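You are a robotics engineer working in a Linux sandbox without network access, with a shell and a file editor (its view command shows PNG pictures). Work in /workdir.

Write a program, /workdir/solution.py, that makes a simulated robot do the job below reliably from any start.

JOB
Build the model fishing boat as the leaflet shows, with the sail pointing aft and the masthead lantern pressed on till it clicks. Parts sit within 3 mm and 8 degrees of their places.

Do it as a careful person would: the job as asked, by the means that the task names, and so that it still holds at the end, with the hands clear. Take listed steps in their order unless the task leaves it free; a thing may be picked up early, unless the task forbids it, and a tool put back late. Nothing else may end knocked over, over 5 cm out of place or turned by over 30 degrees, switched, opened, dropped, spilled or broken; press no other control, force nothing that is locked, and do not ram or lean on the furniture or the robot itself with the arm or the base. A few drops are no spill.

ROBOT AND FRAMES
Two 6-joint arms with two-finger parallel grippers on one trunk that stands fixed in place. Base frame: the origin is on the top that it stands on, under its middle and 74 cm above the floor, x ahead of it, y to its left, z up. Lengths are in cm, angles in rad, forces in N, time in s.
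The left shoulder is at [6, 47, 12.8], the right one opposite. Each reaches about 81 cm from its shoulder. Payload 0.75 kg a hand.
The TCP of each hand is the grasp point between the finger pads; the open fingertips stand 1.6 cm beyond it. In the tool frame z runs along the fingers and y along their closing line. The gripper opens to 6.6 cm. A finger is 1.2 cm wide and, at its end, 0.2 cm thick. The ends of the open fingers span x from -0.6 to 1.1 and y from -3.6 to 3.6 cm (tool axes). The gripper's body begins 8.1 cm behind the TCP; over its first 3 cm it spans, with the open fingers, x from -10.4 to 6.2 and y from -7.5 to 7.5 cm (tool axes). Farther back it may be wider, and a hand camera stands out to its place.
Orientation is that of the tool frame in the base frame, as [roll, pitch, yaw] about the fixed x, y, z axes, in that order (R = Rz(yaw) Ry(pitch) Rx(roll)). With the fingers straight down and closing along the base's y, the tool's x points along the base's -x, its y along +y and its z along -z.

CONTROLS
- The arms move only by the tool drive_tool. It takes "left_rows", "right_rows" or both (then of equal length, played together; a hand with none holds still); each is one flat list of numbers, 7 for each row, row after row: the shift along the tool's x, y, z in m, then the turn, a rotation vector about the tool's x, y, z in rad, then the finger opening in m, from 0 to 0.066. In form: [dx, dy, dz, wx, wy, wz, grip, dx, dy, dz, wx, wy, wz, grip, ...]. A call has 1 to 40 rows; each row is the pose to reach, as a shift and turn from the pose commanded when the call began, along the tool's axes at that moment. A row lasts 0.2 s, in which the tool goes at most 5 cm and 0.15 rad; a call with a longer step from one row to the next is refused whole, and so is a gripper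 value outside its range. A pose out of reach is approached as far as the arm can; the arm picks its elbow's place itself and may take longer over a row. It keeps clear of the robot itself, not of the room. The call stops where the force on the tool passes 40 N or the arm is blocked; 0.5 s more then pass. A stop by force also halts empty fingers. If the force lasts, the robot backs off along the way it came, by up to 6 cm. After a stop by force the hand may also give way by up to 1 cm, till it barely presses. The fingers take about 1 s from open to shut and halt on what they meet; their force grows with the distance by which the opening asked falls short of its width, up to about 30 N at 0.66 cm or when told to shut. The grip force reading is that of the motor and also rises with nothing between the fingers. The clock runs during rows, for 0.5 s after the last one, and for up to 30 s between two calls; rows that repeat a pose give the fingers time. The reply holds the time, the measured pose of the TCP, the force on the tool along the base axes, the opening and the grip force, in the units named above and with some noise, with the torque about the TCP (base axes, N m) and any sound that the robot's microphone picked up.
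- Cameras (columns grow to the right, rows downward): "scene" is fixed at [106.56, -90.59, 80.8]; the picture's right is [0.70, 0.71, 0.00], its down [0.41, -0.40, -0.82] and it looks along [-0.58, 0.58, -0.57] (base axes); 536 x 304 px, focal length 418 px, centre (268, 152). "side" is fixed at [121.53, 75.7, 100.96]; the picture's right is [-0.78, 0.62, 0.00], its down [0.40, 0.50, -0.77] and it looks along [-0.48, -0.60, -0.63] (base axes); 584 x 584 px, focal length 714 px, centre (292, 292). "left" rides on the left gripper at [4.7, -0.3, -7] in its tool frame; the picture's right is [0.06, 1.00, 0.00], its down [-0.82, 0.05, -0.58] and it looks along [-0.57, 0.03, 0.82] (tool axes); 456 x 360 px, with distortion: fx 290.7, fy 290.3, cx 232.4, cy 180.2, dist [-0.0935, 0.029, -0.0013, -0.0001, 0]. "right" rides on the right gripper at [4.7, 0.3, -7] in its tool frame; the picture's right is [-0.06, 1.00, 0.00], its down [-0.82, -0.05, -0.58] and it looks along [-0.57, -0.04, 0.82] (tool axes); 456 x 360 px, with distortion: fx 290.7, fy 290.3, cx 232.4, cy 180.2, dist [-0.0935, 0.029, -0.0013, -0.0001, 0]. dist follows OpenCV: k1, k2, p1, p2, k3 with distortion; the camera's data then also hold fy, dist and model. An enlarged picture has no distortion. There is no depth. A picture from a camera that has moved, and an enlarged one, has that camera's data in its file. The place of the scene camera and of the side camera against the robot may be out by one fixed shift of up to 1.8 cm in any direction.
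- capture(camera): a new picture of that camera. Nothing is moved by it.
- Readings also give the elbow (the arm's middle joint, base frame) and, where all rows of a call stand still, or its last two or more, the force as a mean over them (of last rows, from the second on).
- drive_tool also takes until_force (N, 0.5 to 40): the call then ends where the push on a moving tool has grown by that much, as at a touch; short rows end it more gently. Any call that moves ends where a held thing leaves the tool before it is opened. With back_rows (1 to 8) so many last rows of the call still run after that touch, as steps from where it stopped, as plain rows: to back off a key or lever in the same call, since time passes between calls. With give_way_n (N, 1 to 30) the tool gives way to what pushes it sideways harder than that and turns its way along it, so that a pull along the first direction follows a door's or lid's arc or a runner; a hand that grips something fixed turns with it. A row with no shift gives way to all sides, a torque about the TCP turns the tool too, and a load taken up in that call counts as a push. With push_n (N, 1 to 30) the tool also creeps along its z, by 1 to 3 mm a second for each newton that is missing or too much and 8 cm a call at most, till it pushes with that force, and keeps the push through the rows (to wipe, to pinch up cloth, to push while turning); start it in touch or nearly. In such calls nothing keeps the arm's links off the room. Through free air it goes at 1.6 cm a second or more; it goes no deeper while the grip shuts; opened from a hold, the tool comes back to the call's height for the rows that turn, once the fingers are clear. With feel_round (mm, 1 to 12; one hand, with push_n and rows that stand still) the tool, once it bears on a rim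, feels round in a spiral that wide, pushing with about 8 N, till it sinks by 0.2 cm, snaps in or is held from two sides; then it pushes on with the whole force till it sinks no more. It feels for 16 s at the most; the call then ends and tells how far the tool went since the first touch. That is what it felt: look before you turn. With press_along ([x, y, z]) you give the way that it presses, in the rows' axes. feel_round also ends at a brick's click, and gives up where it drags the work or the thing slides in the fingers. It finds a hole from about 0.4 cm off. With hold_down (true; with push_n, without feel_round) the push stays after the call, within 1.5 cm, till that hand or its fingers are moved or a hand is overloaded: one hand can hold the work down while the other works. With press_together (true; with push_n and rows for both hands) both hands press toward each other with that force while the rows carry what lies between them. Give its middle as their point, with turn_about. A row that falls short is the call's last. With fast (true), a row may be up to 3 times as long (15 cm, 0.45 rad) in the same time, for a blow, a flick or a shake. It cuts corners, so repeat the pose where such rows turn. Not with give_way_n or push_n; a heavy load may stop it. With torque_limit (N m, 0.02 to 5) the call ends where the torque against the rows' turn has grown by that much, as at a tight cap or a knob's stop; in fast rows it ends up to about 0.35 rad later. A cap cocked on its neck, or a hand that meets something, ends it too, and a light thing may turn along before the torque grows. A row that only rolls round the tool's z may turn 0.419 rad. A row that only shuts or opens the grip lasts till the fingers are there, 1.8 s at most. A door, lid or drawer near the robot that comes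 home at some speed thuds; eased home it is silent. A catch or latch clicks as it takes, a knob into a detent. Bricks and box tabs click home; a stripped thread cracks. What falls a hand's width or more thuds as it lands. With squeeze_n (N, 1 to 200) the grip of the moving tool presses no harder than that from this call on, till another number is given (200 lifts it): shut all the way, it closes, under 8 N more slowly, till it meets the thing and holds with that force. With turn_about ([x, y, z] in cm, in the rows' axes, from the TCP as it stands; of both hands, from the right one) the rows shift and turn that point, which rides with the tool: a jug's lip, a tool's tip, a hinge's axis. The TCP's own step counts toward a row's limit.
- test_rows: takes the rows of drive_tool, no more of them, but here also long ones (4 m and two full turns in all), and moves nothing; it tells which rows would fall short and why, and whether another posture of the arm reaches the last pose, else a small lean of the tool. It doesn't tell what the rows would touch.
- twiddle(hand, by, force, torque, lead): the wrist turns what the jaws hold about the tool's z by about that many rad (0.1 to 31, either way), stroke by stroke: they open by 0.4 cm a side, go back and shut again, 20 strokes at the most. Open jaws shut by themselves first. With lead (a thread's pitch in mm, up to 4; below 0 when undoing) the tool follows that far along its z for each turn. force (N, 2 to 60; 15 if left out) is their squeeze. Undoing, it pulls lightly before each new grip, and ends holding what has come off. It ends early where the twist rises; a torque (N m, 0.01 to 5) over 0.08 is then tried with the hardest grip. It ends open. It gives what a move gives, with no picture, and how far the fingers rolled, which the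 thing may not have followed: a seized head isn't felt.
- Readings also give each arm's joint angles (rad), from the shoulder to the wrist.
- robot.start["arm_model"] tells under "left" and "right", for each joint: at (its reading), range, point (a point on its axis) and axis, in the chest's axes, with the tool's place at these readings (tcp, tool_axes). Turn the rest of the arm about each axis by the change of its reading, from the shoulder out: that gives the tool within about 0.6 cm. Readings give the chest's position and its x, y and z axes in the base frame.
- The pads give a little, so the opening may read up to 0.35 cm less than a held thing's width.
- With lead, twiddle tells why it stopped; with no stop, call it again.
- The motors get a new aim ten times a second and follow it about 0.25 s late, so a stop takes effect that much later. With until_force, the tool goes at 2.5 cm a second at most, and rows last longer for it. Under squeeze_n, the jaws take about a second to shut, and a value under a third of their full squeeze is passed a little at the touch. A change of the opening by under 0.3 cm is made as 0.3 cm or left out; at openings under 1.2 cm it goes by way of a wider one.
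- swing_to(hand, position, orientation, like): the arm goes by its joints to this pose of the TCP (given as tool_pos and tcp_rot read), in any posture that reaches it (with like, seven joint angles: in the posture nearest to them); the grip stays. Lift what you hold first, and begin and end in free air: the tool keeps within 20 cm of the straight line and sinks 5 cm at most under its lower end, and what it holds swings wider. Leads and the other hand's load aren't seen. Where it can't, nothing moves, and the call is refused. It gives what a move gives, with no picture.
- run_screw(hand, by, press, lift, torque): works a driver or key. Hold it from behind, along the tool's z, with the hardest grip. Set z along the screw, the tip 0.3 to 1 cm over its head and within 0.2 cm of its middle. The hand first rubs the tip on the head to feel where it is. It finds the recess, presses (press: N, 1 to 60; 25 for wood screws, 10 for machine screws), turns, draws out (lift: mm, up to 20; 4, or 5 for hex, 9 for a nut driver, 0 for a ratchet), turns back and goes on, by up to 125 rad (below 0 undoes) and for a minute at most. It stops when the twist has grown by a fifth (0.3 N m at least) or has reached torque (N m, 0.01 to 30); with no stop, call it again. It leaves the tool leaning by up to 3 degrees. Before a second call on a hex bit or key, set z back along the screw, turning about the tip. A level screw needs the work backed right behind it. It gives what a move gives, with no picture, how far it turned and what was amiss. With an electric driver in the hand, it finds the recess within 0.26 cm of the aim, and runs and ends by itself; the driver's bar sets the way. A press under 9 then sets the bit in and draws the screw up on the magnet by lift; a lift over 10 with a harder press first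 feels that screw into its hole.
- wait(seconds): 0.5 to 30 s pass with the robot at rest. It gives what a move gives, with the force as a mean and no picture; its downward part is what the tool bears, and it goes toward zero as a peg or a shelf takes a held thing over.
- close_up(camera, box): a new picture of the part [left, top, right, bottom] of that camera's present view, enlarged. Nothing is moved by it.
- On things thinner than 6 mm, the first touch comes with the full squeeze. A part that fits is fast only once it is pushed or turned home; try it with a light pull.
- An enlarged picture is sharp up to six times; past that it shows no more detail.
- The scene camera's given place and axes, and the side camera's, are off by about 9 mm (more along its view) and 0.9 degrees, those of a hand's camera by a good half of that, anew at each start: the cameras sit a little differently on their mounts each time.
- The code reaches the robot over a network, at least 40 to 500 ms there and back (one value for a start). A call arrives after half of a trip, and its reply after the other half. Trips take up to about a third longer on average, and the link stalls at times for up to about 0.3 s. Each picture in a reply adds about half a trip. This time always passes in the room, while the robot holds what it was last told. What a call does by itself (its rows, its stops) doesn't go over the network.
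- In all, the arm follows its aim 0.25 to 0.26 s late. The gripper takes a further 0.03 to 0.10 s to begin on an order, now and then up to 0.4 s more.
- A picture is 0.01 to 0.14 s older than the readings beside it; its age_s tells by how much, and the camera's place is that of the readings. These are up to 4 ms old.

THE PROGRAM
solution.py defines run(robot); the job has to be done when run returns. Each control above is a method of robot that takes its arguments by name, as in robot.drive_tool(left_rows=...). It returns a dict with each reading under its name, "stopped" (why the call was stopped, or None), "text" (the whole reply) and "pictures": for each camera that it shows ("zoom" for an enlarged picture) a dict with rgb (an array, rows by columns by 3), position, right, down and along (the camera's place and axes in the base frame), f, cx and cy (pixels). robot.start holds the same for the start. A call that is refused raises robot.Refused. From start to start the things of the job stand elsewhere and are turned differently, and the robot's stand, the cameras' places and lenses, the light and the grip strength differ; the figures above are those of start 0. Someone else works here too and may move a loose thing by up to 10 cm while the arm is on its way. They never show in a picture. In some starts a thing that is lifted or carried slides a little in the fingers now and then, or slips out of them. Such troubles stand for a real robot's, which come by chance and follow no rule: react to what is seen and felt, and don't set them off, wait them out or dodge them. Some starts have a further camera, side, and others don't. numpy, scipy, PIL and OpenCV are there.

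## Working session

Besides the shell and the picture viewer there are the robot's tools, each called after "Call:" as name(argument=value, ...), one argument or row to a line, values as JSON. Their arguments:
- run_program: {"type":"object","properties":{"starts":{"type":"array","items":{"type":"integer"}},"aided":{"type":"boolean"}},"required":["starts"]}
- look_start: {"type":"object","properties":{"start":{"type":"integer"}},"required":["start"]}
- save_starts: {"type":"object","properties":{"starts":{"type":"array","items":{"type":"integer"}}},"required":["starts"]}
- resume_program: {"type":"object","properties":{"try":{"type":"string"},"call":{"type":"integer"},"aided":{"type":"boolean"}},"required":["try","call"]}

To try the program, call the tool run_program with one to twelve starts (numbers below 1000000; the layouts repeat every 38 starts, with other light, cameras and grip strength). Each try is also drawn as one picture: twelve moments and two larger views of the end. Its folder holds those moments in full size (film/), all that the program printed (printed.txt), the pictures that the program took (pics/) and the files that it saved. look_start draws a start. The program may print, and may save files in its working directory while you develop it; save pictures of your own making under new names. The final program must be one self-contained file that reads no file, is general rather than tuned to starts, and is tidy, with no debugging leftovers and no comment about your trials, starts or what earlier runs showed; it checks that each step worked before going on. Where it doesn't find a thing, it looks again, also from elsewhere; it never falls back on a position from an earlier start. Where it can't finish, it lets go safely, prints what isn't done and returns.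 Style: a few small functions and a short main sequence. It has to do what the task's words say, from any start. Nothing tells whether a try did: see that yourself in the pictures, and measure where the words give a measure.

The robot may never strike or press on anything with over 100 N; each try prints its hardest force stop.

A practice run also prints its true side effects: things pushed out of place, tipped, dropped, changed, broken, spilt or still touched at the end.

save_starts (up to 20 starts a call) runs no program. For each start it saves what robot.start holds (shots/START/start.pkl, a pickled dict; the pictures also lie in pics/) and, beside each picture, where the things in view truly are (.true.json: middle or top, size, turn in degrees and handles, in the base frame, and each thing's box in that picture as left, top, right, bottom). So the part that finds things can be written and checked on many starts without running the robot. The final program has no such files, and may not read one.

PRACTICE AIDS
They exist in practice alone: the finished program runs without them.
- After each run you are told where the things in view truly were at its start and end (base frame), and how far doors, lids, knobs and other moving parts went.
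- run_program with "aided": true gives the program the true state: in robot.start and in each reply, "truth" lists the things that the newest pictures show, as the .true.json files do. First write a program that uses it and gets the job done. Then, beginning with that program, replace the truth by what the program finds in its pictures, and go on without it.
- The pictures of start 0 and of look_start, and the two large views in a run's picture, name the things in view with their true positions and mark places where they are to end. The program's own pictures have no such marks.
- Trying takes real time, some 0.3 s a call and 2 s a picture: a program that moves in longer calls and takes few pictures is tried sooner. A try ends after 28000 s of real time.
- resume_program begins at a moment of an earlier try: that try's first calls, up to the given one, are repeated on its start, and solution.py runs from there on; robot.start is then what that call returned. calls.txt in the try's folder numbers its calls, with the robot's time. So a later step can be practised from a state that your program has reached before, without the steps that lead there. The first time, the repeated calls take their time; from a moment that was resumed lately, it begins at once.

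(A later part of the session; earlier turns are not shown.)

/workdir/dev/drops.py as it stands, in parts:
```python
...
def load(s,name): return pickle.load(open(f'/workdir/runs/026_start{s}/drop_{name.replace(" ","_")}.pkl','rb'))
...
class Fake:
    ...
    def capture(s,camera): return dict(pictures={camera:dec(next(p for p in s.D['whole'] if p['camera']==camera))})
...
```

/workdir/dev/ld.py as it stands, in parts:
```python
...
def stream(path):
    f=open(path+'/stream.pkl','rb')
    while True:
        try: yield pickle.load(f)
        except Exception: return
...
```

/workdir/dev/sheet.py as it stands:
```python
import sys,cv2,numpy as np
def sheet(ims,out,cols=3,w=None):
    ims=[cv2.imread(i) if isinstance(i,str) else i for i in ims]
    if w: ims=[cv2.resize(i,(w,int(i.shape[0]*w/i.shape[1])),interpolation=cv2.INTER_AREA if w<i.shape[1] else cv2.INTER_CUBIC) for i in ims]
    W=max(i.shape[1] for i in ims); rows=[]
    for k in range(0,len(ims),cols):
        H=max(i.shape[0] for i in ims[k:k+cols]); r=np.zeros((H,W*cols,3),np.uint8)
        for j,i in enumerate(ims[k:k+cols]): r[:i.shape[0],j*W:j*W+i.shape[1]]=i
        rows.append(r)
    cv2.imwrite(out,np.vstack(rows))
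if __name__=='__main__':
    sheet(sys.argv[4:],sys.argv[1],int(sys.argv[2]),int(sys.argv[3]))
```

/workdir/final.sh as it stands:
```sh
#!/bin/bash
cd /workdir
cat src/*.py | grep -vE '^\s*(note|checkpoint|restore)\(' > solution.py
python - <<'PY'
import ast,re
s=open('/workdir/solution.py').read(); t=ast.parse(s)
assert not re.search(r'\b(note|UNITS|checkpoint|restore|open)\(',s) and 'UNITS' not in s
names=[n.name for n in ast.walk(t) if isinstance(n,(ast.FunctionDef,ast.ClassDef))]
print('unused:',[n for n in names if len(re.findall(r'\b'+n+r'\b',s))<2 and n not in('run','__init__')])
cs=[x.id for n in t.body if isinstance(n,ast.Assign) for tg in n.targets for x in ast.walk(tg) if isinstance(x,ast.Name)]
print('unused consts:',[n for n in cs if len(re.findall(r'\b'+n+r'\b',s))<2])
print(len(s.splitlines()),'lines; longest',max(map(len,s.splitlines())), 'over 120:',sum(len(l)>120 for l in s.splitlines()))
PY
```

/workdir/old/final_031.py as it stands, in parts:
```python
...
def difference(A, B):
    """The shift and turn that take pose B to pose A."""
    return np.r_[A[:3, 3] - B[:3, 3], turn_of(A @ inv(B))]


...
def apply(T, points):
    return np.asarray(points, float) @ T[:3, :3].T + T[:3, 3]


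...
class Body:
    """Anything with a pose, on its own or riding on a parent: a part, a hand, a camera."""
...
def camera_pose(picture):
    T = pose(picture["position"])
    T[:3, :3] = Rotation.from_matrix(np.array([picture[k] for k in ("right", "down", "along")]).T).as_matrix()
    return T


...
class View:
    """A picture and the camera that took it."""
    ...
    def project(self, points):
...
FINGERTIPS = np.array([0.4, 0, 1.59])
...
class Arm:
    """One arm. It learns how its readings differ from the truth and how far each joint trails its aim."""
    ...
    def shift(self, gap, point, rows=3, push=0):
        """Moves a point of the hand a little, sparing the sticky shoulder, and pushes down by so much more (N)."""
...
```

```bash
cd /workdir && R=runs/032_start137019/pics; python dev/sheet.py tmp/a.jpg 3 480 $R/677_left.png $R/678_zoom.png $R/679_zoom.png $R/705_left.png $R/706_zoom.png $R/707_zoom.png; cat > dev/t46.py <<'EOF'
from ld import *
for n,(name,kw,r) in enumerate(stream('/workdir/runs/'+sys.argv[1])):
    if n>=int(sys.argv[2]):
        t=[t for t in r.get('truth') or [] if t['name']=='masthead lantern']
        if name=='drive_tool': print(n,r['left_contact_force'],r['left_moment'],r['left_tool_pos'],r['left_joint angles'],r.get('heard') or '')
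        elif t and name=='capture': print(n,t[0]['middle'] if 'middle' in t[0] else t[0])
EOF
python dev/t46.py 030_start258 553
cat > solution.py <<'EOF'
def run(robot):
    print(robot.start["text"][:1500])
EOF
```

```text
553 [4.1, -3.7, -2.5] [-0.17, -0.07, -0.03] [39.71, 10.13, 19.49] [0.838, 0.337, 0.0, 1.241, -0.019, 1.34, 0.176] 
554 [6.2, -6.0, -0.5] [-0.16, -0.15, -0.02] [39.71, 10.05, 19.48] [0.838, 0.335, 0.0, 1.243, -0.017, 1.335, 0.176] 
555 [-8.8, 9.6, -6.1] [-0.17, -0.26, 0.0] [39.65, 9.96, 22.45] [0.84, 0.34, 0.0, 1.138, -0.017, 1.435, 0.169] 
556 {'name': 'masthead lantern', 'centre': [40.1, 10.0, 18.5], 'size': [1.6, 1.6, 2.1], 'yaw': 72.0, 'tilt': 0, 'foot_top_z': [17.4, 19.5]}
559 [8.5, -9.5, 2.9] [0.18, 0.11, -0.02] [39.94, 10.0, 23.81] [0.81, 0.253, 0.0, 1.244, 0.049, 1.286, -0.075] 
560 {'name': 'masthead lantern', 'centre': [40.1, 10.0, 18.5], 'size': [1.6, 1.6, 2.1], 'yaw': 72.0, 'tilt': 0, 'foot_top_z': [17.4, 19.5]}
563 [7.3, -8.8, 1.3] [-0.05, -0.12, -0.01] [39.96, 9.95, 23.85] [0.81, 0.251, 0.0, 1.25, 0.051, 1.278, -0.072] 
564 [9.6, -10.7, 3.5] [0.3, 0.19, -0.01] [40.09, 10.05, 22.25] [0.81, 0.251, 0.0, 1.3, 0.045, 1.229, -0.072] 
565 [9.8, -10.2, 4.4] [0.2, 0.15, 0.0] [39.95, 10.0, 21.94] [0.81, 0.251, 0.0, 1.312, 0.051, 1.22, -0.077] 
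566 [4.4, -5.1, -0.3] [0.14, 0.03, -0.02] [39.98, 10.04, 21.91] [0.81, 0.251, 0.0, 1.314, 0.049, 1.22, -0.072] 
567 [9.0, -9.5, 5.7] [0.28, 0.14, -0.04] [39.99, 9.94, 21.51] [0.81, 0.248, 0.0, 1.333, 0.052, 1.194, -0.075] 
568 [2.3, -1.8, 0.6] [-0.12, -0.29, -0.05] [39.9, 10.01, 21.5] [0.81, 0.244, 0.0, 1.34, 0.054, 1.194, -0.073] 
569 [2.2, -2.0, 4.2] [0.06, 0.12, -0.02] [39.93, 10.08, 21.47] [0.808, 0.244, 0.0, 1.339, 0.051, 1.196, -0.073] 
570 [1.8, -1.8, 5.2] [0.07, 0.1, -0.02] [39.91, 10.04, 21.48] [0.808, 0.244, 0.0, 1.339, 0.052, 1.194, -0.073] 
571 [5.6, -6.4, 10.6] [0.12, 0.21, -0.02] [39.97, 10.01, 21.45] [0.808, 0.244, 0.0, 1.342, 0.052, 1.187, -0.07] 
572 [3.6, -3.1, 10.6] [0.0, 0.01, -0.05] [39.95, 9.99, 21.43] [0.808, 0.243, 0.0, 1.344, 0.052, 1.185, -0.068] 
573 [1.6, -1.6, 9.7] [-0.08, -0.27, 0.02] [39.89, 9.96, 21.42] [0.808, 0.241, 0.0, 1.346, 0.058, 1.183, -0.077] 
574 [3.5, -2.5, 13.9] [0.26, 0.23, -0.04] [39.86, 10.06, 21.36] [0.81, 0.241, 0.0, 1.347, 0.054, 1.187, -0.07] 
575 [1.7, -2.6, 15.7] [0.34, 0.15, -0.05] [39.89, 9.95, 21.35] [0.81, 0.241, 0.0, 1.349, 0.058, 1.18, -0.075] 
576 [0.1, 0.1, 16.1] [-0.01, 0.05, -0.02] [39.92, 9.96, 21.34] [0.81, 0.241, 0.0, 1.351, 0.056, 1.178, -0.077] 
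577 [1.3, -2.7, 19.4] [0.06, 0.02, 0.0] [39.93, 10.0, 21.32] [0.81, 0.241, 0.0, 1.351, 0.051, 1.178, -0.07] 
578 [3.9, -4.6, 24.8] [0.28, 0.13, -0.05] [39.86, 9.96, 21.3] [0.81, 0.239, 0.0, 1.353, 0.056, 1.176, -0.077] 
579 [0.1, -1.6, 23.3] [0.02, 0.01, -0.03] [39.87, 9.95, 21.3] [0.81, 0.239, 0.0, 1.353, 0.056, 1.176, -0.072] 
580 [-1.1, -0.2, 24.3] [-0.09, -0.18, -0.05] [39.91, 9.98, 21.25] [0.81, 0.239, 0.0, 1.354, 0.052, 1.173, -0.073] 
581 [-0.2, 0.8, 28.7] [0.08, -0.01, -0.03] [39.96, 10.07, 21.23] [0.81, 0.239, 0.0, 1.354, 0.047, 1.175, -0.073] 
582 [0.4, -1.3, 29.0] [-0.03, -0.19, -0.02] [40.01, 10.01, 21.22] [0.81, 0.239, 0.0, 1.356, 0.049, 1.171, -0.07] 
583 [0.7, -2.0, 33.4] [0.07, -0.22, -0.03] [39.88, 9.93, 21.23] [0.81, 0.239, 0.0, 1.356, 0.056, 1.173, -0.073] 
584 [-4.2, 5.7, -5.4] [-0.16, -0.09, 0.02] [39.83, 10.18, 21.61] [0.81, 0.239, 0.0, 1.34, 0.051, 1.197, -0.072] snap
585 [-8.7, 8.2, -5.7] [-0.19, -0.31, -0.01] [39.88, 10.17, 24.69] [0.808, 0.244, 0.0, 1.232, 0.049, 1.302, -0.068] 
586 [-3.3, 2.7, -1.7] [-0.02, -0.11, -0.03] [39.9, 10.18, 24.69] [0.806, 0.244, 0.0, 1.232, 0.051, 1.302, -0.072] 
587 {'name': 'masthead lantern', 'centre': [40.1, 10.0, 18.4], 'size': [1.6, 1.6, 2.1], 'yaw': 72.0, 'tilt': 0, 'foot_top_z': [17.3, 19.4]}
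590 [6.3, 0.6, 3.3] [0.07, -0.2, 0.0] [29.96, 51.4, 26.58] [-0.244, -0.492, 0.0, 1.925, 0.077, 1.532, -0.248] 
```

View /workdir/tmp/a.jpg

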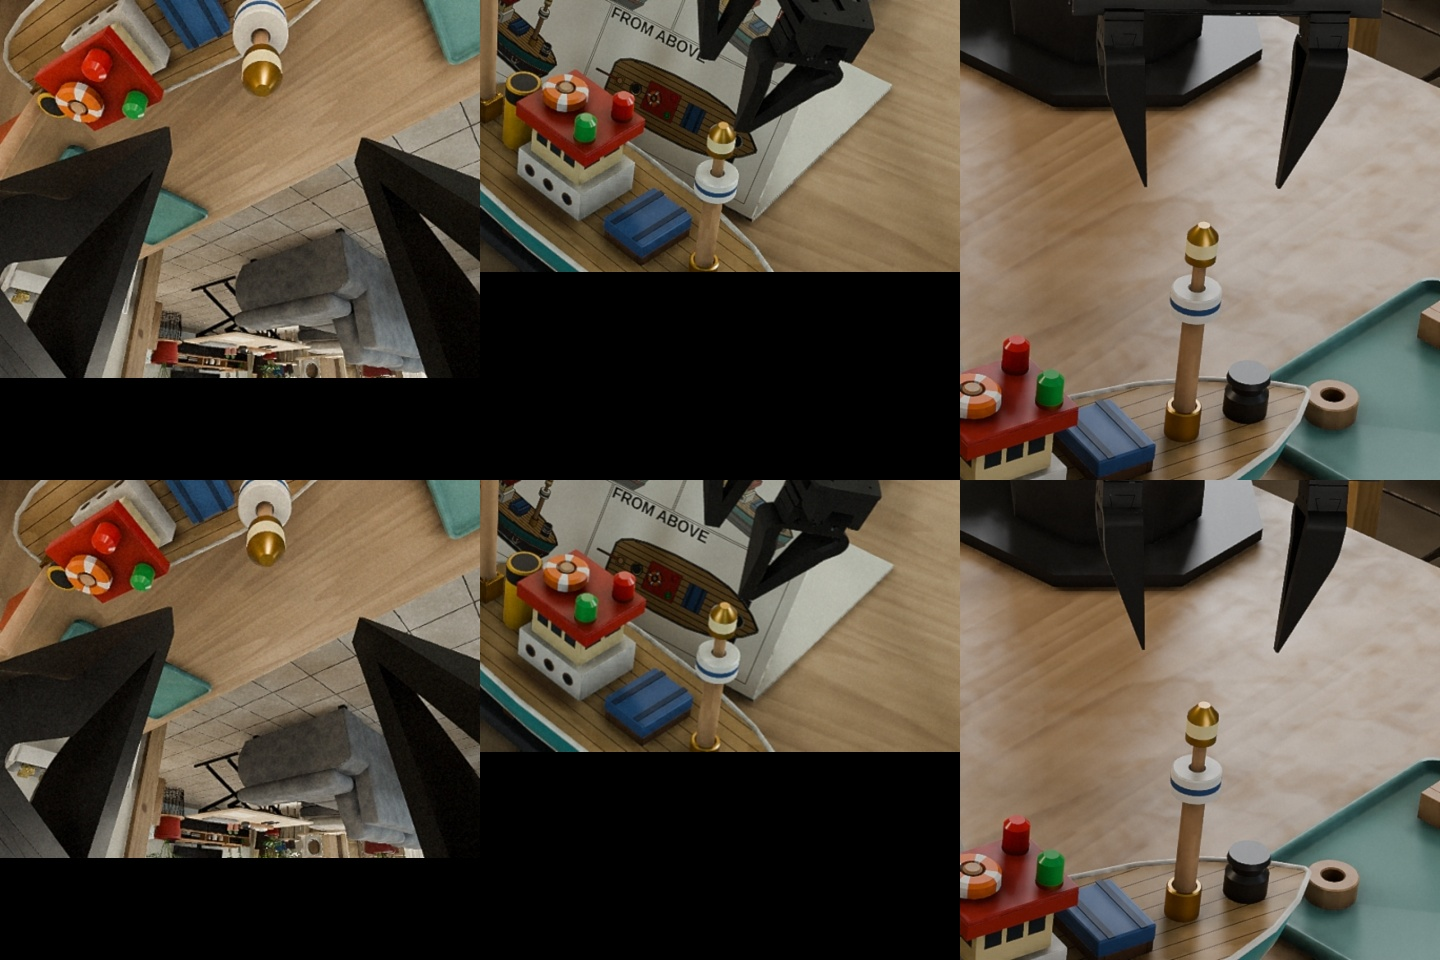

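Call:
resume_program(
  try="032_start137019",
  call=694,
)

```text
start 137019: the program ran to its end; ended at 931 s after 0 calls; force stops 1, the hardest at 40 N; side effects: boat lantern is still touched; picture: runs/033_start137019/film.png
truly, at the start (base frame, cm): model boat hull middle [49.0, -5.0, 6.2], turned 90.0 degrees; cabin block middle [47.3, -39.9, 1.7], turned 91.0 degrees; wheelhouse block middle [47.2, -30.9, 1.9], turned 91.0 degrees; wheelhouse roof middle [55.8, -39.8, 1.7], turned 91.0 degrees; boat funnel middle [55.2, -30.8, 3.1], turned 91.0 degrees; red side lantern middle [63.8, -41.7, 1.4], turned 91.0 degrees; green side lantern middle [63.8, -36.2, 1.4], turned 91.0 degrees; model lifebuoy middle [63.7, -30.2, 1.0], turned 91.0 degrees; foremast middle [43.8, 22.0, 6.5], turned 88.0 degrees; mizzen sail middle [44.1, 30.5, 6.0], turned 88.0 degrees; hatch cover middle [52.3, 22.2, 1.4], turned 88.0 degrees; model capstan middle [52.7, 31.7, 1.8], turned 88.0 degrees; lookout barrel middle [60.8, 21.8, 1.2], turned 88.0 degrees; masthead lantern middle [61.2, 31.3, 1.6], turned 88.0 degrees; boat leaflet middle [18.3, -12.7, 13.3], turned 82.0 degrees; teal parts tray middle [52.5, 26.7, 1.2], turned 88.0 degrees
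truly, at the end (base frame, cm): model boat hull middle [40.9, 1.4, 6.2], turned 72.0 degrees; cabin block middle [39.5, -2.8, 7.4], turned 72.0 degrees; wheelhouse block middle [39.5, -2.9, 10.0], turned 72.0 degrees; wheelhouse roof middle [39.5, -2.9, 12.6], turned 72.0 degrees; boat funnel middle [37.8, -8.0, 8.8], turned 145.0 degrees; red side lantern middle [38.5, -0.3, 13.5], turned 148.0 degrees; green side lantern middle [41.7, -1.4, 13.5], turned 100.0 degrees; model lifebuoy middle [39.0, -4.3, 13.1], turned 123.0 degrees; foremast middle [43.2, 8.3, 12.2], turned 77.0 degrees; mizzen sail middle [36.0, -13.7, 11.7], turned 72.0 degrees; hatch cover middle [41.6, 3.7, 7.2], turned 72.0 degrees; model capstan middle [44.4, 12.3, 7.5], turned -35.0 degrees; lookout barrel middle [43.2, 8.2, 14.9], turned 62.0 degrees; masthead lantern middle [43.3, 8.1, 18.4], turned 55.0 degrees; teal parts tray middle [52.4, 26.7, 1.2], turned 88.0 degrees; boat leaflet middle [18.3, -12.7, 13.3], turned 82.0 degrees
time_s: 931.0
left_tool_pos: [43.34, 8.68, 20.89]
left_tcp_rot: [3.126, 0.325, 2.245]
left_contact_force: [2.7, -2.5, 3.7]
left_moment: [0.12, 0.25, -0.05]
left_gripper_width: 0.02
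left_grasp_force: 0.3
left_joint angles: [0.792, 0.401, 0.0, 1.112, 0.017, 1.306, -0.106]
left_elbow: [18.11, 34.81, 38.1]
right_tool_pos: [32.21, -52.77, 26.0]
right_tcp_rot: [3.14, 0.159, 3.14]
right_contact_force: [-1.0, 0.7, -1.3]
right_moment: [-0.01, -0.11, 0.03]
right_gripper_width: 6.59
right_grasp_force: 0.0
right_joint angles: [-0.246, -0.396, 0.0, 1.869, 0.04, 1.515, -0.244]
right_elbow: [0.11, -45.48, 42.81]
left joints allow a turn about the tool's z of: [2.967, -3.142]
chest position: [0.01, 0.01, 12.8]
chest axes: [[1.0, 0.0, 0.0], [0.0, 1.0, 0.0], [0.0, 0.0, 1.0]]
heard: snap
stops so far: 1, the hardest at 40 N
stopped in row 4 (left hand): the force on the tool passed its limit at 40 N (the readings are from after the stop); the commanded pose is now the measured one
```

```bash
cd /workdir && cp old/final_031.py solution.py; for r in 023_start115 023_start147 028_start237 028_start91 028_start148; do echo $r; awk '/CHECKPOINT mast/{f=1} f' runs/$r/notes.txt | grep -E "\] press|DONE|heard|grip " | sed -E 's/^\[([0-9]+) [0-9 ]+\]/\1/; s/press //' | tr '\n' ';' | cut -c1-2200; echo; done
```

```text
023_start115
509  grip 1.49 1.6 32.8;528 2.0 [.19 -.01 -.11] [5.7, -6.3, 5.1];529 4.0 [.20 -.03 -.09] [1.9, -2.1, 3.1];530 6.0 [.12 -.14 -.09] [3.0, -3.0, 6.7];531 8.0 [.03 .03 -.08] [4.6, -5.3, 11.2];532 10.0 [.07 -.00 -.06] [6.5, -4.0, 13.4];533 12.0 [.13 -.10 -.04] [0.8, -2.4, 10.9];534 14.0 [.13 -.19 -.03] [-2.2, 2.6, 11.0];535 16.0 [.06 -.05 -.05] [4.8, -4.7, 18.3];536 18.0 [.07 -.08 -.03] [3.4, -3.3, 20.7];537 20.0 [.12 -.09 -.02] [-2.5, 1.0, 18.4];538 22.0 [.19 -.10 .13] [2.4, -2.7, 20.8];539 24.0 [.13 -.08 .39] [1.2, -0.8, 22.0];547 DONE masthead lantern [.03 .03 .19 .91 -.31];556 0.0 [-.01 .01 -.12] [4.8, -4.9, 0.6];557 2.0 [-.01 .01 -.09] [8.2, -8.4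, 5.4];558 4.0 [.09 -.04 -.08] [3.8, -4.0, 5.1];559 6.0 [.14 -.10 -.03] [6.9, -6.4, 9.6];560 8.0 [.14 -.10 -.02] [6.9, -5.4, 11.3];561 10.0 [.13 -.08 -.01] [2.3, -2.8, 9.7];562 12.0 [.14 -.10 .00] [1.6, -1.6, 12.2];563 14.0 [.09 -.10 .02] [1.3, -2.1, 14.7];564 16.0 [.16 -.14 .04] [-2.6, 2.6, 14.2];565 18.0 [.09 -.09 .05] [0.5, 0.1, 18.0];566 20.0 [.10 .01 .05] [2.9, -4.6, 22.5];567 22.0 [.08 -.02 .06] [5.3, -4.7, 24.3];568 24.0 [.04 -.06 .06] [4.6, -5.4, 29.2];569 26.0 [.08 -.03 .09] [4.5, -5.9, 31.7];570 28.0 [.08 -.04 .10] [5.4, -5.5, 34.0];571 TEXT drive_tool ['heard: snap'];576 DONE pressed [.04 .01 .06 -.03 -.14];

023_start147
545  grip 1.46 1.6 28.3;564 2.0 [-.04 .03 -.06] [1.2, -1.2, 6.3];565 4.0 [-.08 .07 -.03] [4.8, -5.9, 12.6];566 6.0 [.00 -.07 -.02] [-4.2, 4.0, 9.2];567 8.0 [.04 -.04 -.02] [2.8, -2.9, 14.5];568 10.0 [.09 -.12 .02] [-0.7, 1.6, 14.6];569 12.0 [.03 -.07 .10] [4.9, -4.4, 20.1];570 14.0 [.16 -.18 .44] [-1.5, 1.0, 15.9];578 DONE masthead lantern [.09 .14 .14 -.93 .57];587 0.0 [.07 -.03 -.06] [9.7, -11.5, 4.8];588 2.0 [.02 -.13 -.03] [11.0, -12.2, 7.1];589 4.0 [.10 -.07 -.01] [7.6, -9.5, 6.7];590 6.0 [.15 -.24 -.00] [-2.0, 2.6, 1.8];591 8.0 [.14 .00 .02] [-2.4, 2.5, 4.4];592 10.0 [.11 -.15 .06] [-1.9, 2.1, 6.2];593 12.0 [.14 -.13 .06] [0.7, -0.2, 9.9];594 14.0 [.04 -.06 .05] [2.9, -3.7, 14.9];595 16.0 [.01 -.04 .10] [4.0, -4.7, 17.4];596 18.0 [.08 -.06 .10] [0.9, -0.7, 14.5];597 20.0 [.16 -.13 .13] [2.3, -2.1, 18.7];598 22.0 [.11 -.13 .14] [-0.3, 1.0, 19.7];599 24.0 [.04 -.08 .16] [1.0, -1.4, 23.3];600 TEXT drive_tool ['heard: snap'];606 DONE pressed [.13 .17 .03 -1.67 .78];

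028_start237
653  grip 1.46 1.6 32.9;672 2.0 [-.04 -.05 -.12] [-7.6, 8.6, -0.4];673 4.0 [-.06 -.02 -.12] [1.4, -1.7, 8.4];674 6.0 [-.01 -.04 -.09] [0.4, -1.7, 11.5];675 8.0 [.03 -.02 -.10] [-3.6, 1.6, 10.7];676 10.0 [.06 -.15 -.07] [-5.2, 5.2, 9.2];677 12.0 [.06 -.12 -.07] [-1.2, 0.9, 15.2];678 14.0 [.03 -.07 .01] [-4.8, 6.3, 13.4];679 16.0 [.09 -.08 .15] [2.8, -3.2, 21.9];680 18.0 [.10 -.08 .34] [-4.3, 4.9, 17.0];719 0.0 [.01 -.04 -.11] [-0.7, 1.3, 1.1];720 2.0 [.09 -.09 -.07] [-6.8, 6.4, 1.5];721 4.0 [.06 -.07 -.06] [1.4, -2.5, 9.3];722 6.0 [-.02 -.12 -.02] [-6.5, 5.7, 6.5];723 8.0 [.14 .04 -.02] [1.8, -2.4, 12.8];724 10.0 [.07 -.09 .05] [0.7, -0.6, 15.6];725 12.0 [.08 -.03 .06] [4.9, -4.4, 21.9];726 14.0 [.04 -.11 .07] [-0.2, -0.9, 19.4];727 16.0 [.07 -.08 .07] [3.2, -2.6, 24.6];728 18.0 [.07 -.07 .07] [-1.5, 1.8, 21.7];729 20.0 [.06 -.05 .09] [0.9, -0.8, 26.2];730 TEXT drive_tool ['heard: snap'];736 DONE pressed [.00 .01 -.01 -.39 -.02];

028_start91
781  grip 1.46 1.6 33.4;800 2.0 [.10 -.06 -.11] [8.6, -10.1, 3.1];801 4.0 [.18 -.11 -.08] [1.1, 0.3, -1.0];802 6.0 [.11 -.05 -.10] [4.8, -5.4, 5.2];803 8.0 [.04 .02 -.06] [3.5, -5.5, 5.9];804 10.0 [.08 -.07 -.04] [3.9, -5.0, 7.3];805 12.0 [.09 -.07 -.05] [-2.1, 3.1, 3.7];806 14.0 [.05 -.04 -.03] [4.1, -7.1, 13.9];807 16.0 [.06 -.03 -.06] [1.2, -1.3, 12.1];808 18.0 [.11 -.07 -.05] [-1.1, 0.5, 13.9];809 20.0 [.08 -.12 -.04] [0.1, -0.7, 15.6];810 22.0 [-.04 -.00 -.04] [2.6, -3.6, 19.4];811 24.0 [.01 .04 -.03] [-0.5, 0.3, 18.4];812 TEXT drive_tool ['heard: snap'];819 DONE masthead lantern [.03 -.02 -.18 .17 -.49];

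028_start148
624  grip 1.48 1.6 32.7;643 2.0 [.04 -.04 -.10] [8.6, -6.9, 3.3];644 4.0 [.03 -.09 -.09] [4.8, -3.4, 2.1];645 6.0 [.19 -.16 -.05] [-3.2, 2.9, 0.6];646 8.0 [.17 -.07 -.05] [-0.5, 0.6, 4.8];647 10.0 [.03 -.01 -.02] [4.6, -4.1, 10.0];648 12.0 [.06 -.04 -.03] [6.1, -3.9, 12.1];649 14.0 [.17 -.20 -.01] [-8.1, 7.7, 4.6];650 16.0 [.03 -.05 .00] [3.9, -4.2, 16.1];651 18.0 [.09 .04 .03] [4.3, -3.8, 18.3];652 20.0 [.08 -.06 .02] [2.2, -1.5, 16.7];653 22.0 [.10 -.10 .36] [0.8, -0.4, 17.4];654 24.0 [.10 -.11 .46] [4.4, -4.6, 21.9];656 TEXT drive_tool ['heard: snap'];662 DONE masthead lantern [.06 .05 .01 -.07 -.17];
```

```bash
cd /workdir && cp old/final_031.py solution.py; cat >> solution.py <<'EOF'

def run(robot):
    robot.start["pictures"]["left"] = robot.capture(camera="left")["pictures"]["left"]
    import pickle
    robot.start.setdefault("arm_model", pickle.load(open("/workdir/shots/0/start.pkl","rb"))["arm_model"])
    arm = Arm(robot, "left"); arm.grip = 0; edge = FINGERTIPS + (0.3, 0, 0); p0 = apply(arm.hand.pose, edge)
    def step(d):
        gap = p0 - apply(arm.hand.pose, edge)
        arm.shift(np.r_[0.6 * gap[:2], 0, 0, 0, 0], edge, 4, push=d)
        print(f"{arm.push:.0f}:{arm.reply['left_contact_force'][2]:.0f}/{gap[2]:.2f}", arm.reply.get("heard") or "", end=" ")
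    def truth():
        print([(t["centre"], t["tilt"], t["foot_top_z"]) for t in robot.capture(camera="left")["truth"] if t["name"] in ("masthead lantern", "foremast")])
    truth()
    for peak in (16, 20, 24, 28, 32):
        while arm.push < peak and not arm.clicked: step(4 if arm.push < peak - 6 else 2)
        truth()
        while arm.push > 4: step(-4)
        print()
        if arm.clicked: break
    truth()
EOF
```

```text
(no output)
```

Call:
resume_program(
  try="032_start137019",
  call=678,
  aided=true,
)

```text
start 137019: the program ran to its end; ended at 968 s after 48 calls; force stops 0; side effects: boat lantern is still touched; picture: runs/034_start137019/film.png
truly, at the start (base frame, cm): model boat hull middle [49.0, -5.0, 6.2], turned 90.0 degrees; cabin block middle [47.3, -39.9, 1.7], turned 91.0 degrees; wheelhouse block middle [47.2, -30.9, 1.9], turned 91.0 degrees; wheelhouse roof middle [55.8, -39.8, 1.7], turned 91.0 degrees; boat funnel middle [55.2, -30.8, 3.1], turned 91.0 degrees; red side lantern middle [63.8, -41.7, 1.4], turned 91.0 degrees; green side lantern middle [63.8, -36.2, 1.4], turned 91.0 degrees; model lifebuoy middle [63.7, -30.2, 1.0], turned 91.0 degrees; foremast middle [43.8, 22.0, 6.5], turned 88.0 degrees; mizzen sail middle [44.1, 30.5, 6.0], turned 88.0 degrees; hatch cover middle [52.3, 22.2, 1.4], turned 88.0 degrees; model capstan middle [52.7, 31.7, 1.8], turned 88.0 degrees; lookout barrel middle [60.8, 21.8, 1.2], turned 88.0 degrees; masthead lantern middle [61.2, 31.3, 1.6], turned 88.0 degrees; boat leaflet middle [18.3, -12.7, 13.3], turned 82.0 degrees; teal parts tray middle [52.5, 26.7, 1.2], turned 88.0 degrees
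truly, at the end (base frame, cm): model boat hull middle [40.9, 1.4, 6.2], turned 72.0 degrees; cabin block middle [39.5, -2.8, 7.4], turned 72.0 degrees; wheelhouse block middle [39.5, -2.9, 10.0], turned 72.0 degrees; wheelhouse roof middle [39.5, -2.9, 12.6], turned 72.0 degrees; boat funnel middle [37.8, -8.0, 8.8], turned 145.0 degrees; red side lantern middle [38.5, -0.3, 13.5], turned 148.0 degrees; green side lantern middle [41.7, -1.4, 13.5], turned 100.0 degrees; model lifebuoy middle [39.0, -4.3, 13.1], turned 123.0 degrees; foremast middle [43.4, 8.2, 12.2], turned 73.0 degrees; mizzen sail middle [36.0, -13.7, 11.7], turned 72.0 degrees; hatch cover middle [41.6, 3.7, 7.2], turned 72.0 degrees; model capstan middle [44.4, 12.3, 7.5], turned -35.0 degrees; lookout barrel middle [43.5, 8.0, 14.9], turned 60.0 degrees; masthead lantern middle [43.7, 7.8, 18.4], turned 50.0 degrees; teal parts tray middle [52.4, 26.7, 1.2], turned 88.0 degrees; boat leaflet middle [18.3, -12.7, 13.3], turned 82.0 degrees
[([43.2, 8.4, 12.2], 0, [6.2, 18.2]), ([43.2, 8.4, 18.5], 0, [17.4, 19.5])]
4:3/0.00  8:5/0.19  12:15/0.19  14:9/0.21  16:12/0.24  [([43.2, 8.4, 12.2], 0, [6.2, 18.2]), ([43.1, 8.4, 18.4], 6, [17.3, 19.6])]
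12:8/0.24  8:-1/0.21  4:0/0.15  
8:7/0.14  12:7/0.15  16:11/0.19  18:14/0.25  20:14/0.26  [([43.2, 8.4, 12.2], 1, [6.1, 18.2]), ([43.2, 8.4, 18.4], 5, [17.3, 19.5])]
16:16/0.27  12:9/0.23  8:2/0.23  4:1/0.16  
8:2/0.16  12:6/0.19  16:16/0.20  20:17/0.22  22:22/0.27  24:19/0.31  [([43.3, 8.3, 12.2], 2, [6.1, 18.2]), ([43.3, 8.2, 18.4], 5, [17.2, 19.5])]
20:21/0.39  16:10/0.35  12:9/0.37  8:3/0.28  4:-1/0.28  
8:8/0.26  12:6/0.30  16:10/0.26  20:18/0.32  24:22/0.35  26:21/0.41  28:24/0.51  [([43.3, 8.2, 12.1], 4, [6.1, 18.2]), ([43.5, 7.9, 18.3], 2, [17.2, 19.4])]
24:15/0.52  20:15/0.52  16:11/0.52  12:3/0.50  8:3/0.50 snap 4:4/0.45  
[([43.4, 8.2, 12.2], 4, [6.2, 18.3]), ([43.7, 7.8, 18.4], 4, [17.3, 19.5])]
```

```bash
cd /workdir && cp old/final_031.py solution.py; cat >> solution.py <<'EOF'

def run(robot):
    robot.start["pictures"]["left"] = robot.capture(camera="left")["pictures"]["left"]
    import pickle
    robot.start.setdefault("arm_model", pickle.load(open("/workdir/shots/0/start.pkl","rb"))["arm_model"])
    arm = Arm(robot, "left"); arm.grip = 0; edge = FINGERTIPS; p0 = apply(arm.hand.pose, edge); T0 = arm.hand.pose; arm.push = 2
    def step(d):
        gap = p0 - apply(arm.hand.pose, edge)
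        arm.shift(np.r_[0.6 * gap[:2], 0, 0, 0, 0], edge, 4, push=d)
        print(f"{arm.push:.0f}:{arm.reply['left_contact_force'][2]:.0f}/{gap[2]:.2f}", np.degrees(difference(arm.hand.pose, T0)[3:]).round(1), arm.reply.get("heard") or "", end=" ")
    def truth():
        print([(t["centre"], t["tilt"]) for t in robot.capture(camera="left")["truth"] if t["name"] in ("masthead lantern", "foremast")])
    def zoom():
        for c in ("scene", "side"):
            p = robot.capture(camera=c)["pictures"][c]; v = View(p, Body(c, local=camera_pose(p))); u = v.project(np.array([43.2, 8.4, 18]))
            robot.close_up(camera=c, box=[float(x) for x in (*(u - 25), *(u + 25))])
    truth(); zoom()
    while arm.push < 20 and not arm.clicked:
        step(2); truth()
    zoom()
EOF
```

```text
(no output)
```

Call:
resume_program(
  try="032_start137019",
  call=641,
  aided=true,
)

```text
start 137019: the program ran to its end; ended at 873 s after 28 calls; force stops 0; side effects: boat lantern is still touched; picture: runs/035_start137019/film.png
truly, at the start (base frame, cm): model boat hull middle [49.0, -5.0, 6.2], turned 90.0 degrees; cabin block middle [47.3, -39.9, 1.7], turned 91.0 degrees; wheelhouse block middle [47.2, -30.9, 1.9], turned 91.0 degrees; wheelhouse roof middle [55.8, -39.8, 1.7], turned 91.0 degrees; boat funnel middle [55.2, -30.8, 3.1], turned 91.0 degrees; red side lantern middle [63.8, -41.7, 1.4], turned 91.0 degrees; green side lantern middle [63.8, -36.2, 1.4], turned 91.0 degrees; model lifebuoy middle [63.7, -30.2, 1.0], turned 91.0 degrees; foremast middle [43.8, 22.0, 6.5], turned 88.0 degrees; mizzen sail middle [44.1, 30.5, 6.0], turned 88.0 degrees; hatch cover middle [52.3, 22.2, 1.4], turned 88.0 degrees; model capstan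 middle [52.7, 31.7, 1.8], turned 88.0 degrees; lookout barrel middle [60.8, 21.8, 1.2], turned 88.0 degrees; masthead lantern middle [61.2, 31.3, 1.6], turned 88.0 degrees; boat leaflet middle [18.3, -12.7, 13.3], turned 82.0 degrees; teal parts tray middle [52.5, 26.7, 1.2], turned 88.0 degrees
truly, at the end (base frame, cm): model boat hull middle [40.9, 1.4, 6.2], turned 72.0 degrees; cabin block middle [39.5, -2.8, 7.4], turned 72.0 degrees; wheelhouse block middle [39.5, -2.9, 10.0], turned 72.0 degrees; wheelhouse roof middle [39.5, -2.9, 12.6], turned 72.0 degrees; boat funnel middle [37.8, -8.0, 8.8], turned 145.0 degrees; red side lantern middle [38.5, -0.3, 13.5], turned 148.0 degrees; green side lantern middle [41.7, -1.4, 13.5], turned 100.0 degrees; model lifebuoy middle [39.0, -4.3, 13.1], turned 123.0 degrees; foremast middle [43.2, 8.4, 12.2], turned 77.0 degrees; mizzen sail middle [36.0, -13.7, 11.7], turned 72.0 degrees; hatch cover middle [41.6, 3.7, 7.2], turned 72.0 degrees; model capstan middle [44.4, 12.3, 7.5], turned -35.0 degrees; lookout barrel middle [43.2, 8.4, 14.9], turned 61.0 degrees; masthead lantern middle [43.2, 8.4, 18.5], turned 63.0 degrees; teal parts tray middle [52.4, 26.7, 1.2], turned 88.0 degrees; boat leaflet middle [18.3, -12.7, 13.3], turned 82.0 degrees
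[([43.2, 8.4, 12.2], 0), ([43.2, 8.4, 18.5], 0)]
4:0/0.00 [ 0.1  0.1 -0.1]  [([43.2, 8.4, 12.2], 0), ([43.2, 8.4, 18.5], 0)]
6:1/0.17 [0.8 0.9 0.2]  [([43.2, 8.4, 12.2], 0), ([43.2, 8.4, 18.5], 0)]
8:-8/0.58 [ 1.2  1.1 -0. ]  [([43.2, 8.4, 12.2], 0), ([43.2, 8.4, 18.5], 0)]
10:5/0.97 [1.3 1.  0. ]  [([43.2, 8.4, 12.2], 0), ([43.2, 8.4, 18.5], 0)]
12:-3/1.09 [1.6 1.4 0.2]  [([43.2, 8.4, 12.2], 0), ([43.2, 8.4, 18.5], 0)]
14:2/1.47 [1.8 1.5 0.1]  [([43.2, 8.4, 12.2], 0), ([43.2, 8.4, 18.5], 0)]
16:0/1.69 [2.2 1.9 0.3]  [([43.2, 8.4, 12.2], 0), ([43.2, 8.4, 18.5], 0)]
18:-1/2.09 [ 2.4  2.2 -0.2]  [([43.2, 8.4, 12.2], 0), ([43.2, 8.4, 18.5], 0)]
20:5/2.39 [2.4 2.2 0.1]  [([43.2, 8.4, 12.2], 0), ([43.2, 8.4, 18.5], 0)]
```

```bash
cd /workdir && sed -n '585,646p' runs/032_start137019/calls.txt | awk '{printf "%s:%s:%s ", $1,$2,substr($4,1,3)}'
```

```text
585:786.2:clo 586:786.4:clo 587:788.8:dri 588:790.2:dri 589:791.6:dri 590:793.0:dri 591:794.5:dri 592:795.9:dri 593:797.3:dri 594:798.7:dri 595:800.1:dri 596:801.5:dri 597:803.0:dri 598:804.4:dri 599:806.6:dri 600:807.7:dri 601:808.7:dri 602:811.4:dri 603:811.5:cap 604:811.7:clo 605:811.9:clo 606:814.5:dri 607:814.6:cap 608:814.8:clo 609:815.0:clo 610:816.9:dri 611:819.3:dri 612:820.5:dri 613:821.7:dri 614:823.0:dri 615:824.2:dri 616:826.0:dri 617:827.4:dri 618:829.1:dri 619:830.5:dri 620:831.9:dri 621:833.3:dri 622:834.8:dri 623:836.2:dri 624:837.6:dri 625:839.1:dri 626:840.5:dri 627:841.9:dri 628:843.3:dri 629:844.7:dri 630:846.2:dri 631:847.6:dri 632:849.8:dri 633:852.4:dri 634:853.5:dri 635:853.7:cap 636:853.8:clo 637:854.0:clo 638:856.4:dri 639:856.5:cap 640:856.7:clo 641:856.9:clo 642:858.9:dri 643:861.3:dri 644:862.5:dri 645:863.8:dri 646:865.0:dri 
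```

```bash
cd /workdir && cp solution.py tmp/experiment_last.py && ./final.sh && cmp solution.py old/final_031.py && wc -l solution.py && ls src dev && grep -n "def bear_down\|def press_home\|def fit_lantern\|lantern" solution.py | head -60
```

```text
unused: []
unused consts: []
1917 lines; longest 120 over 120: 0
1917 solution.py
dev:
P.json
base0.py
base1.py
brief.sh
bundle.py
clicks.py
drops.py
ed.py
ends.py
fits.py
hard.sh
hook.py
kin.py
ld.py
load.py
moved.py
pics.py
pmodels.py
rec.sh
replay.py
s13.py
sab_data.py
sab_drop.py
sab_noside.py
sheet.py
slides.sh
story.py
sub.py
sum.py
t1.py
t10.py
t11.py
t12.py
t13.py
t14.py
t15.py
t16.py
t17.py
t18.py
t19.py
t2.py
t20.py
t21.py
t3.py
t30.py
t31.py
t4.py
t40.py
t41.py
t42.py
t43.py
t44.py
t45.py
t46.py
t5.py
t6.py
t7.py
t8.py
t9.py
tr.sh
x1.py
x2.py

src:
a_head.py
b_shape.py
c_models.py
d_fit.py
e_arm.py
f_bench.py
g_plan.py
h_look.py
i_work.py
267:def side_lantern_solids(colour):
318:        self.clicks = name == "masthead lantern"
327:        Part("red lantern", side_lantern_solids(RED), "roof", (2.1, 1.7, 1.2), 0.9, 0, (0.9,), (1.4,)),
328:        Part("green lantern", side_lantern_solids(GREEN), "roof", (2.1, -1.7, 1.2), 0.9, 0, (0.9,), (1.4,)),
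336:        Part("masthead lantern", masthead_solids(), "foremast", (0, 0, 11.15), 0.85, 0, (0.7,), (1.6,)),
1750:def bear_down(bench, arm, part, point):
1786:def press_home(bench, part):
```

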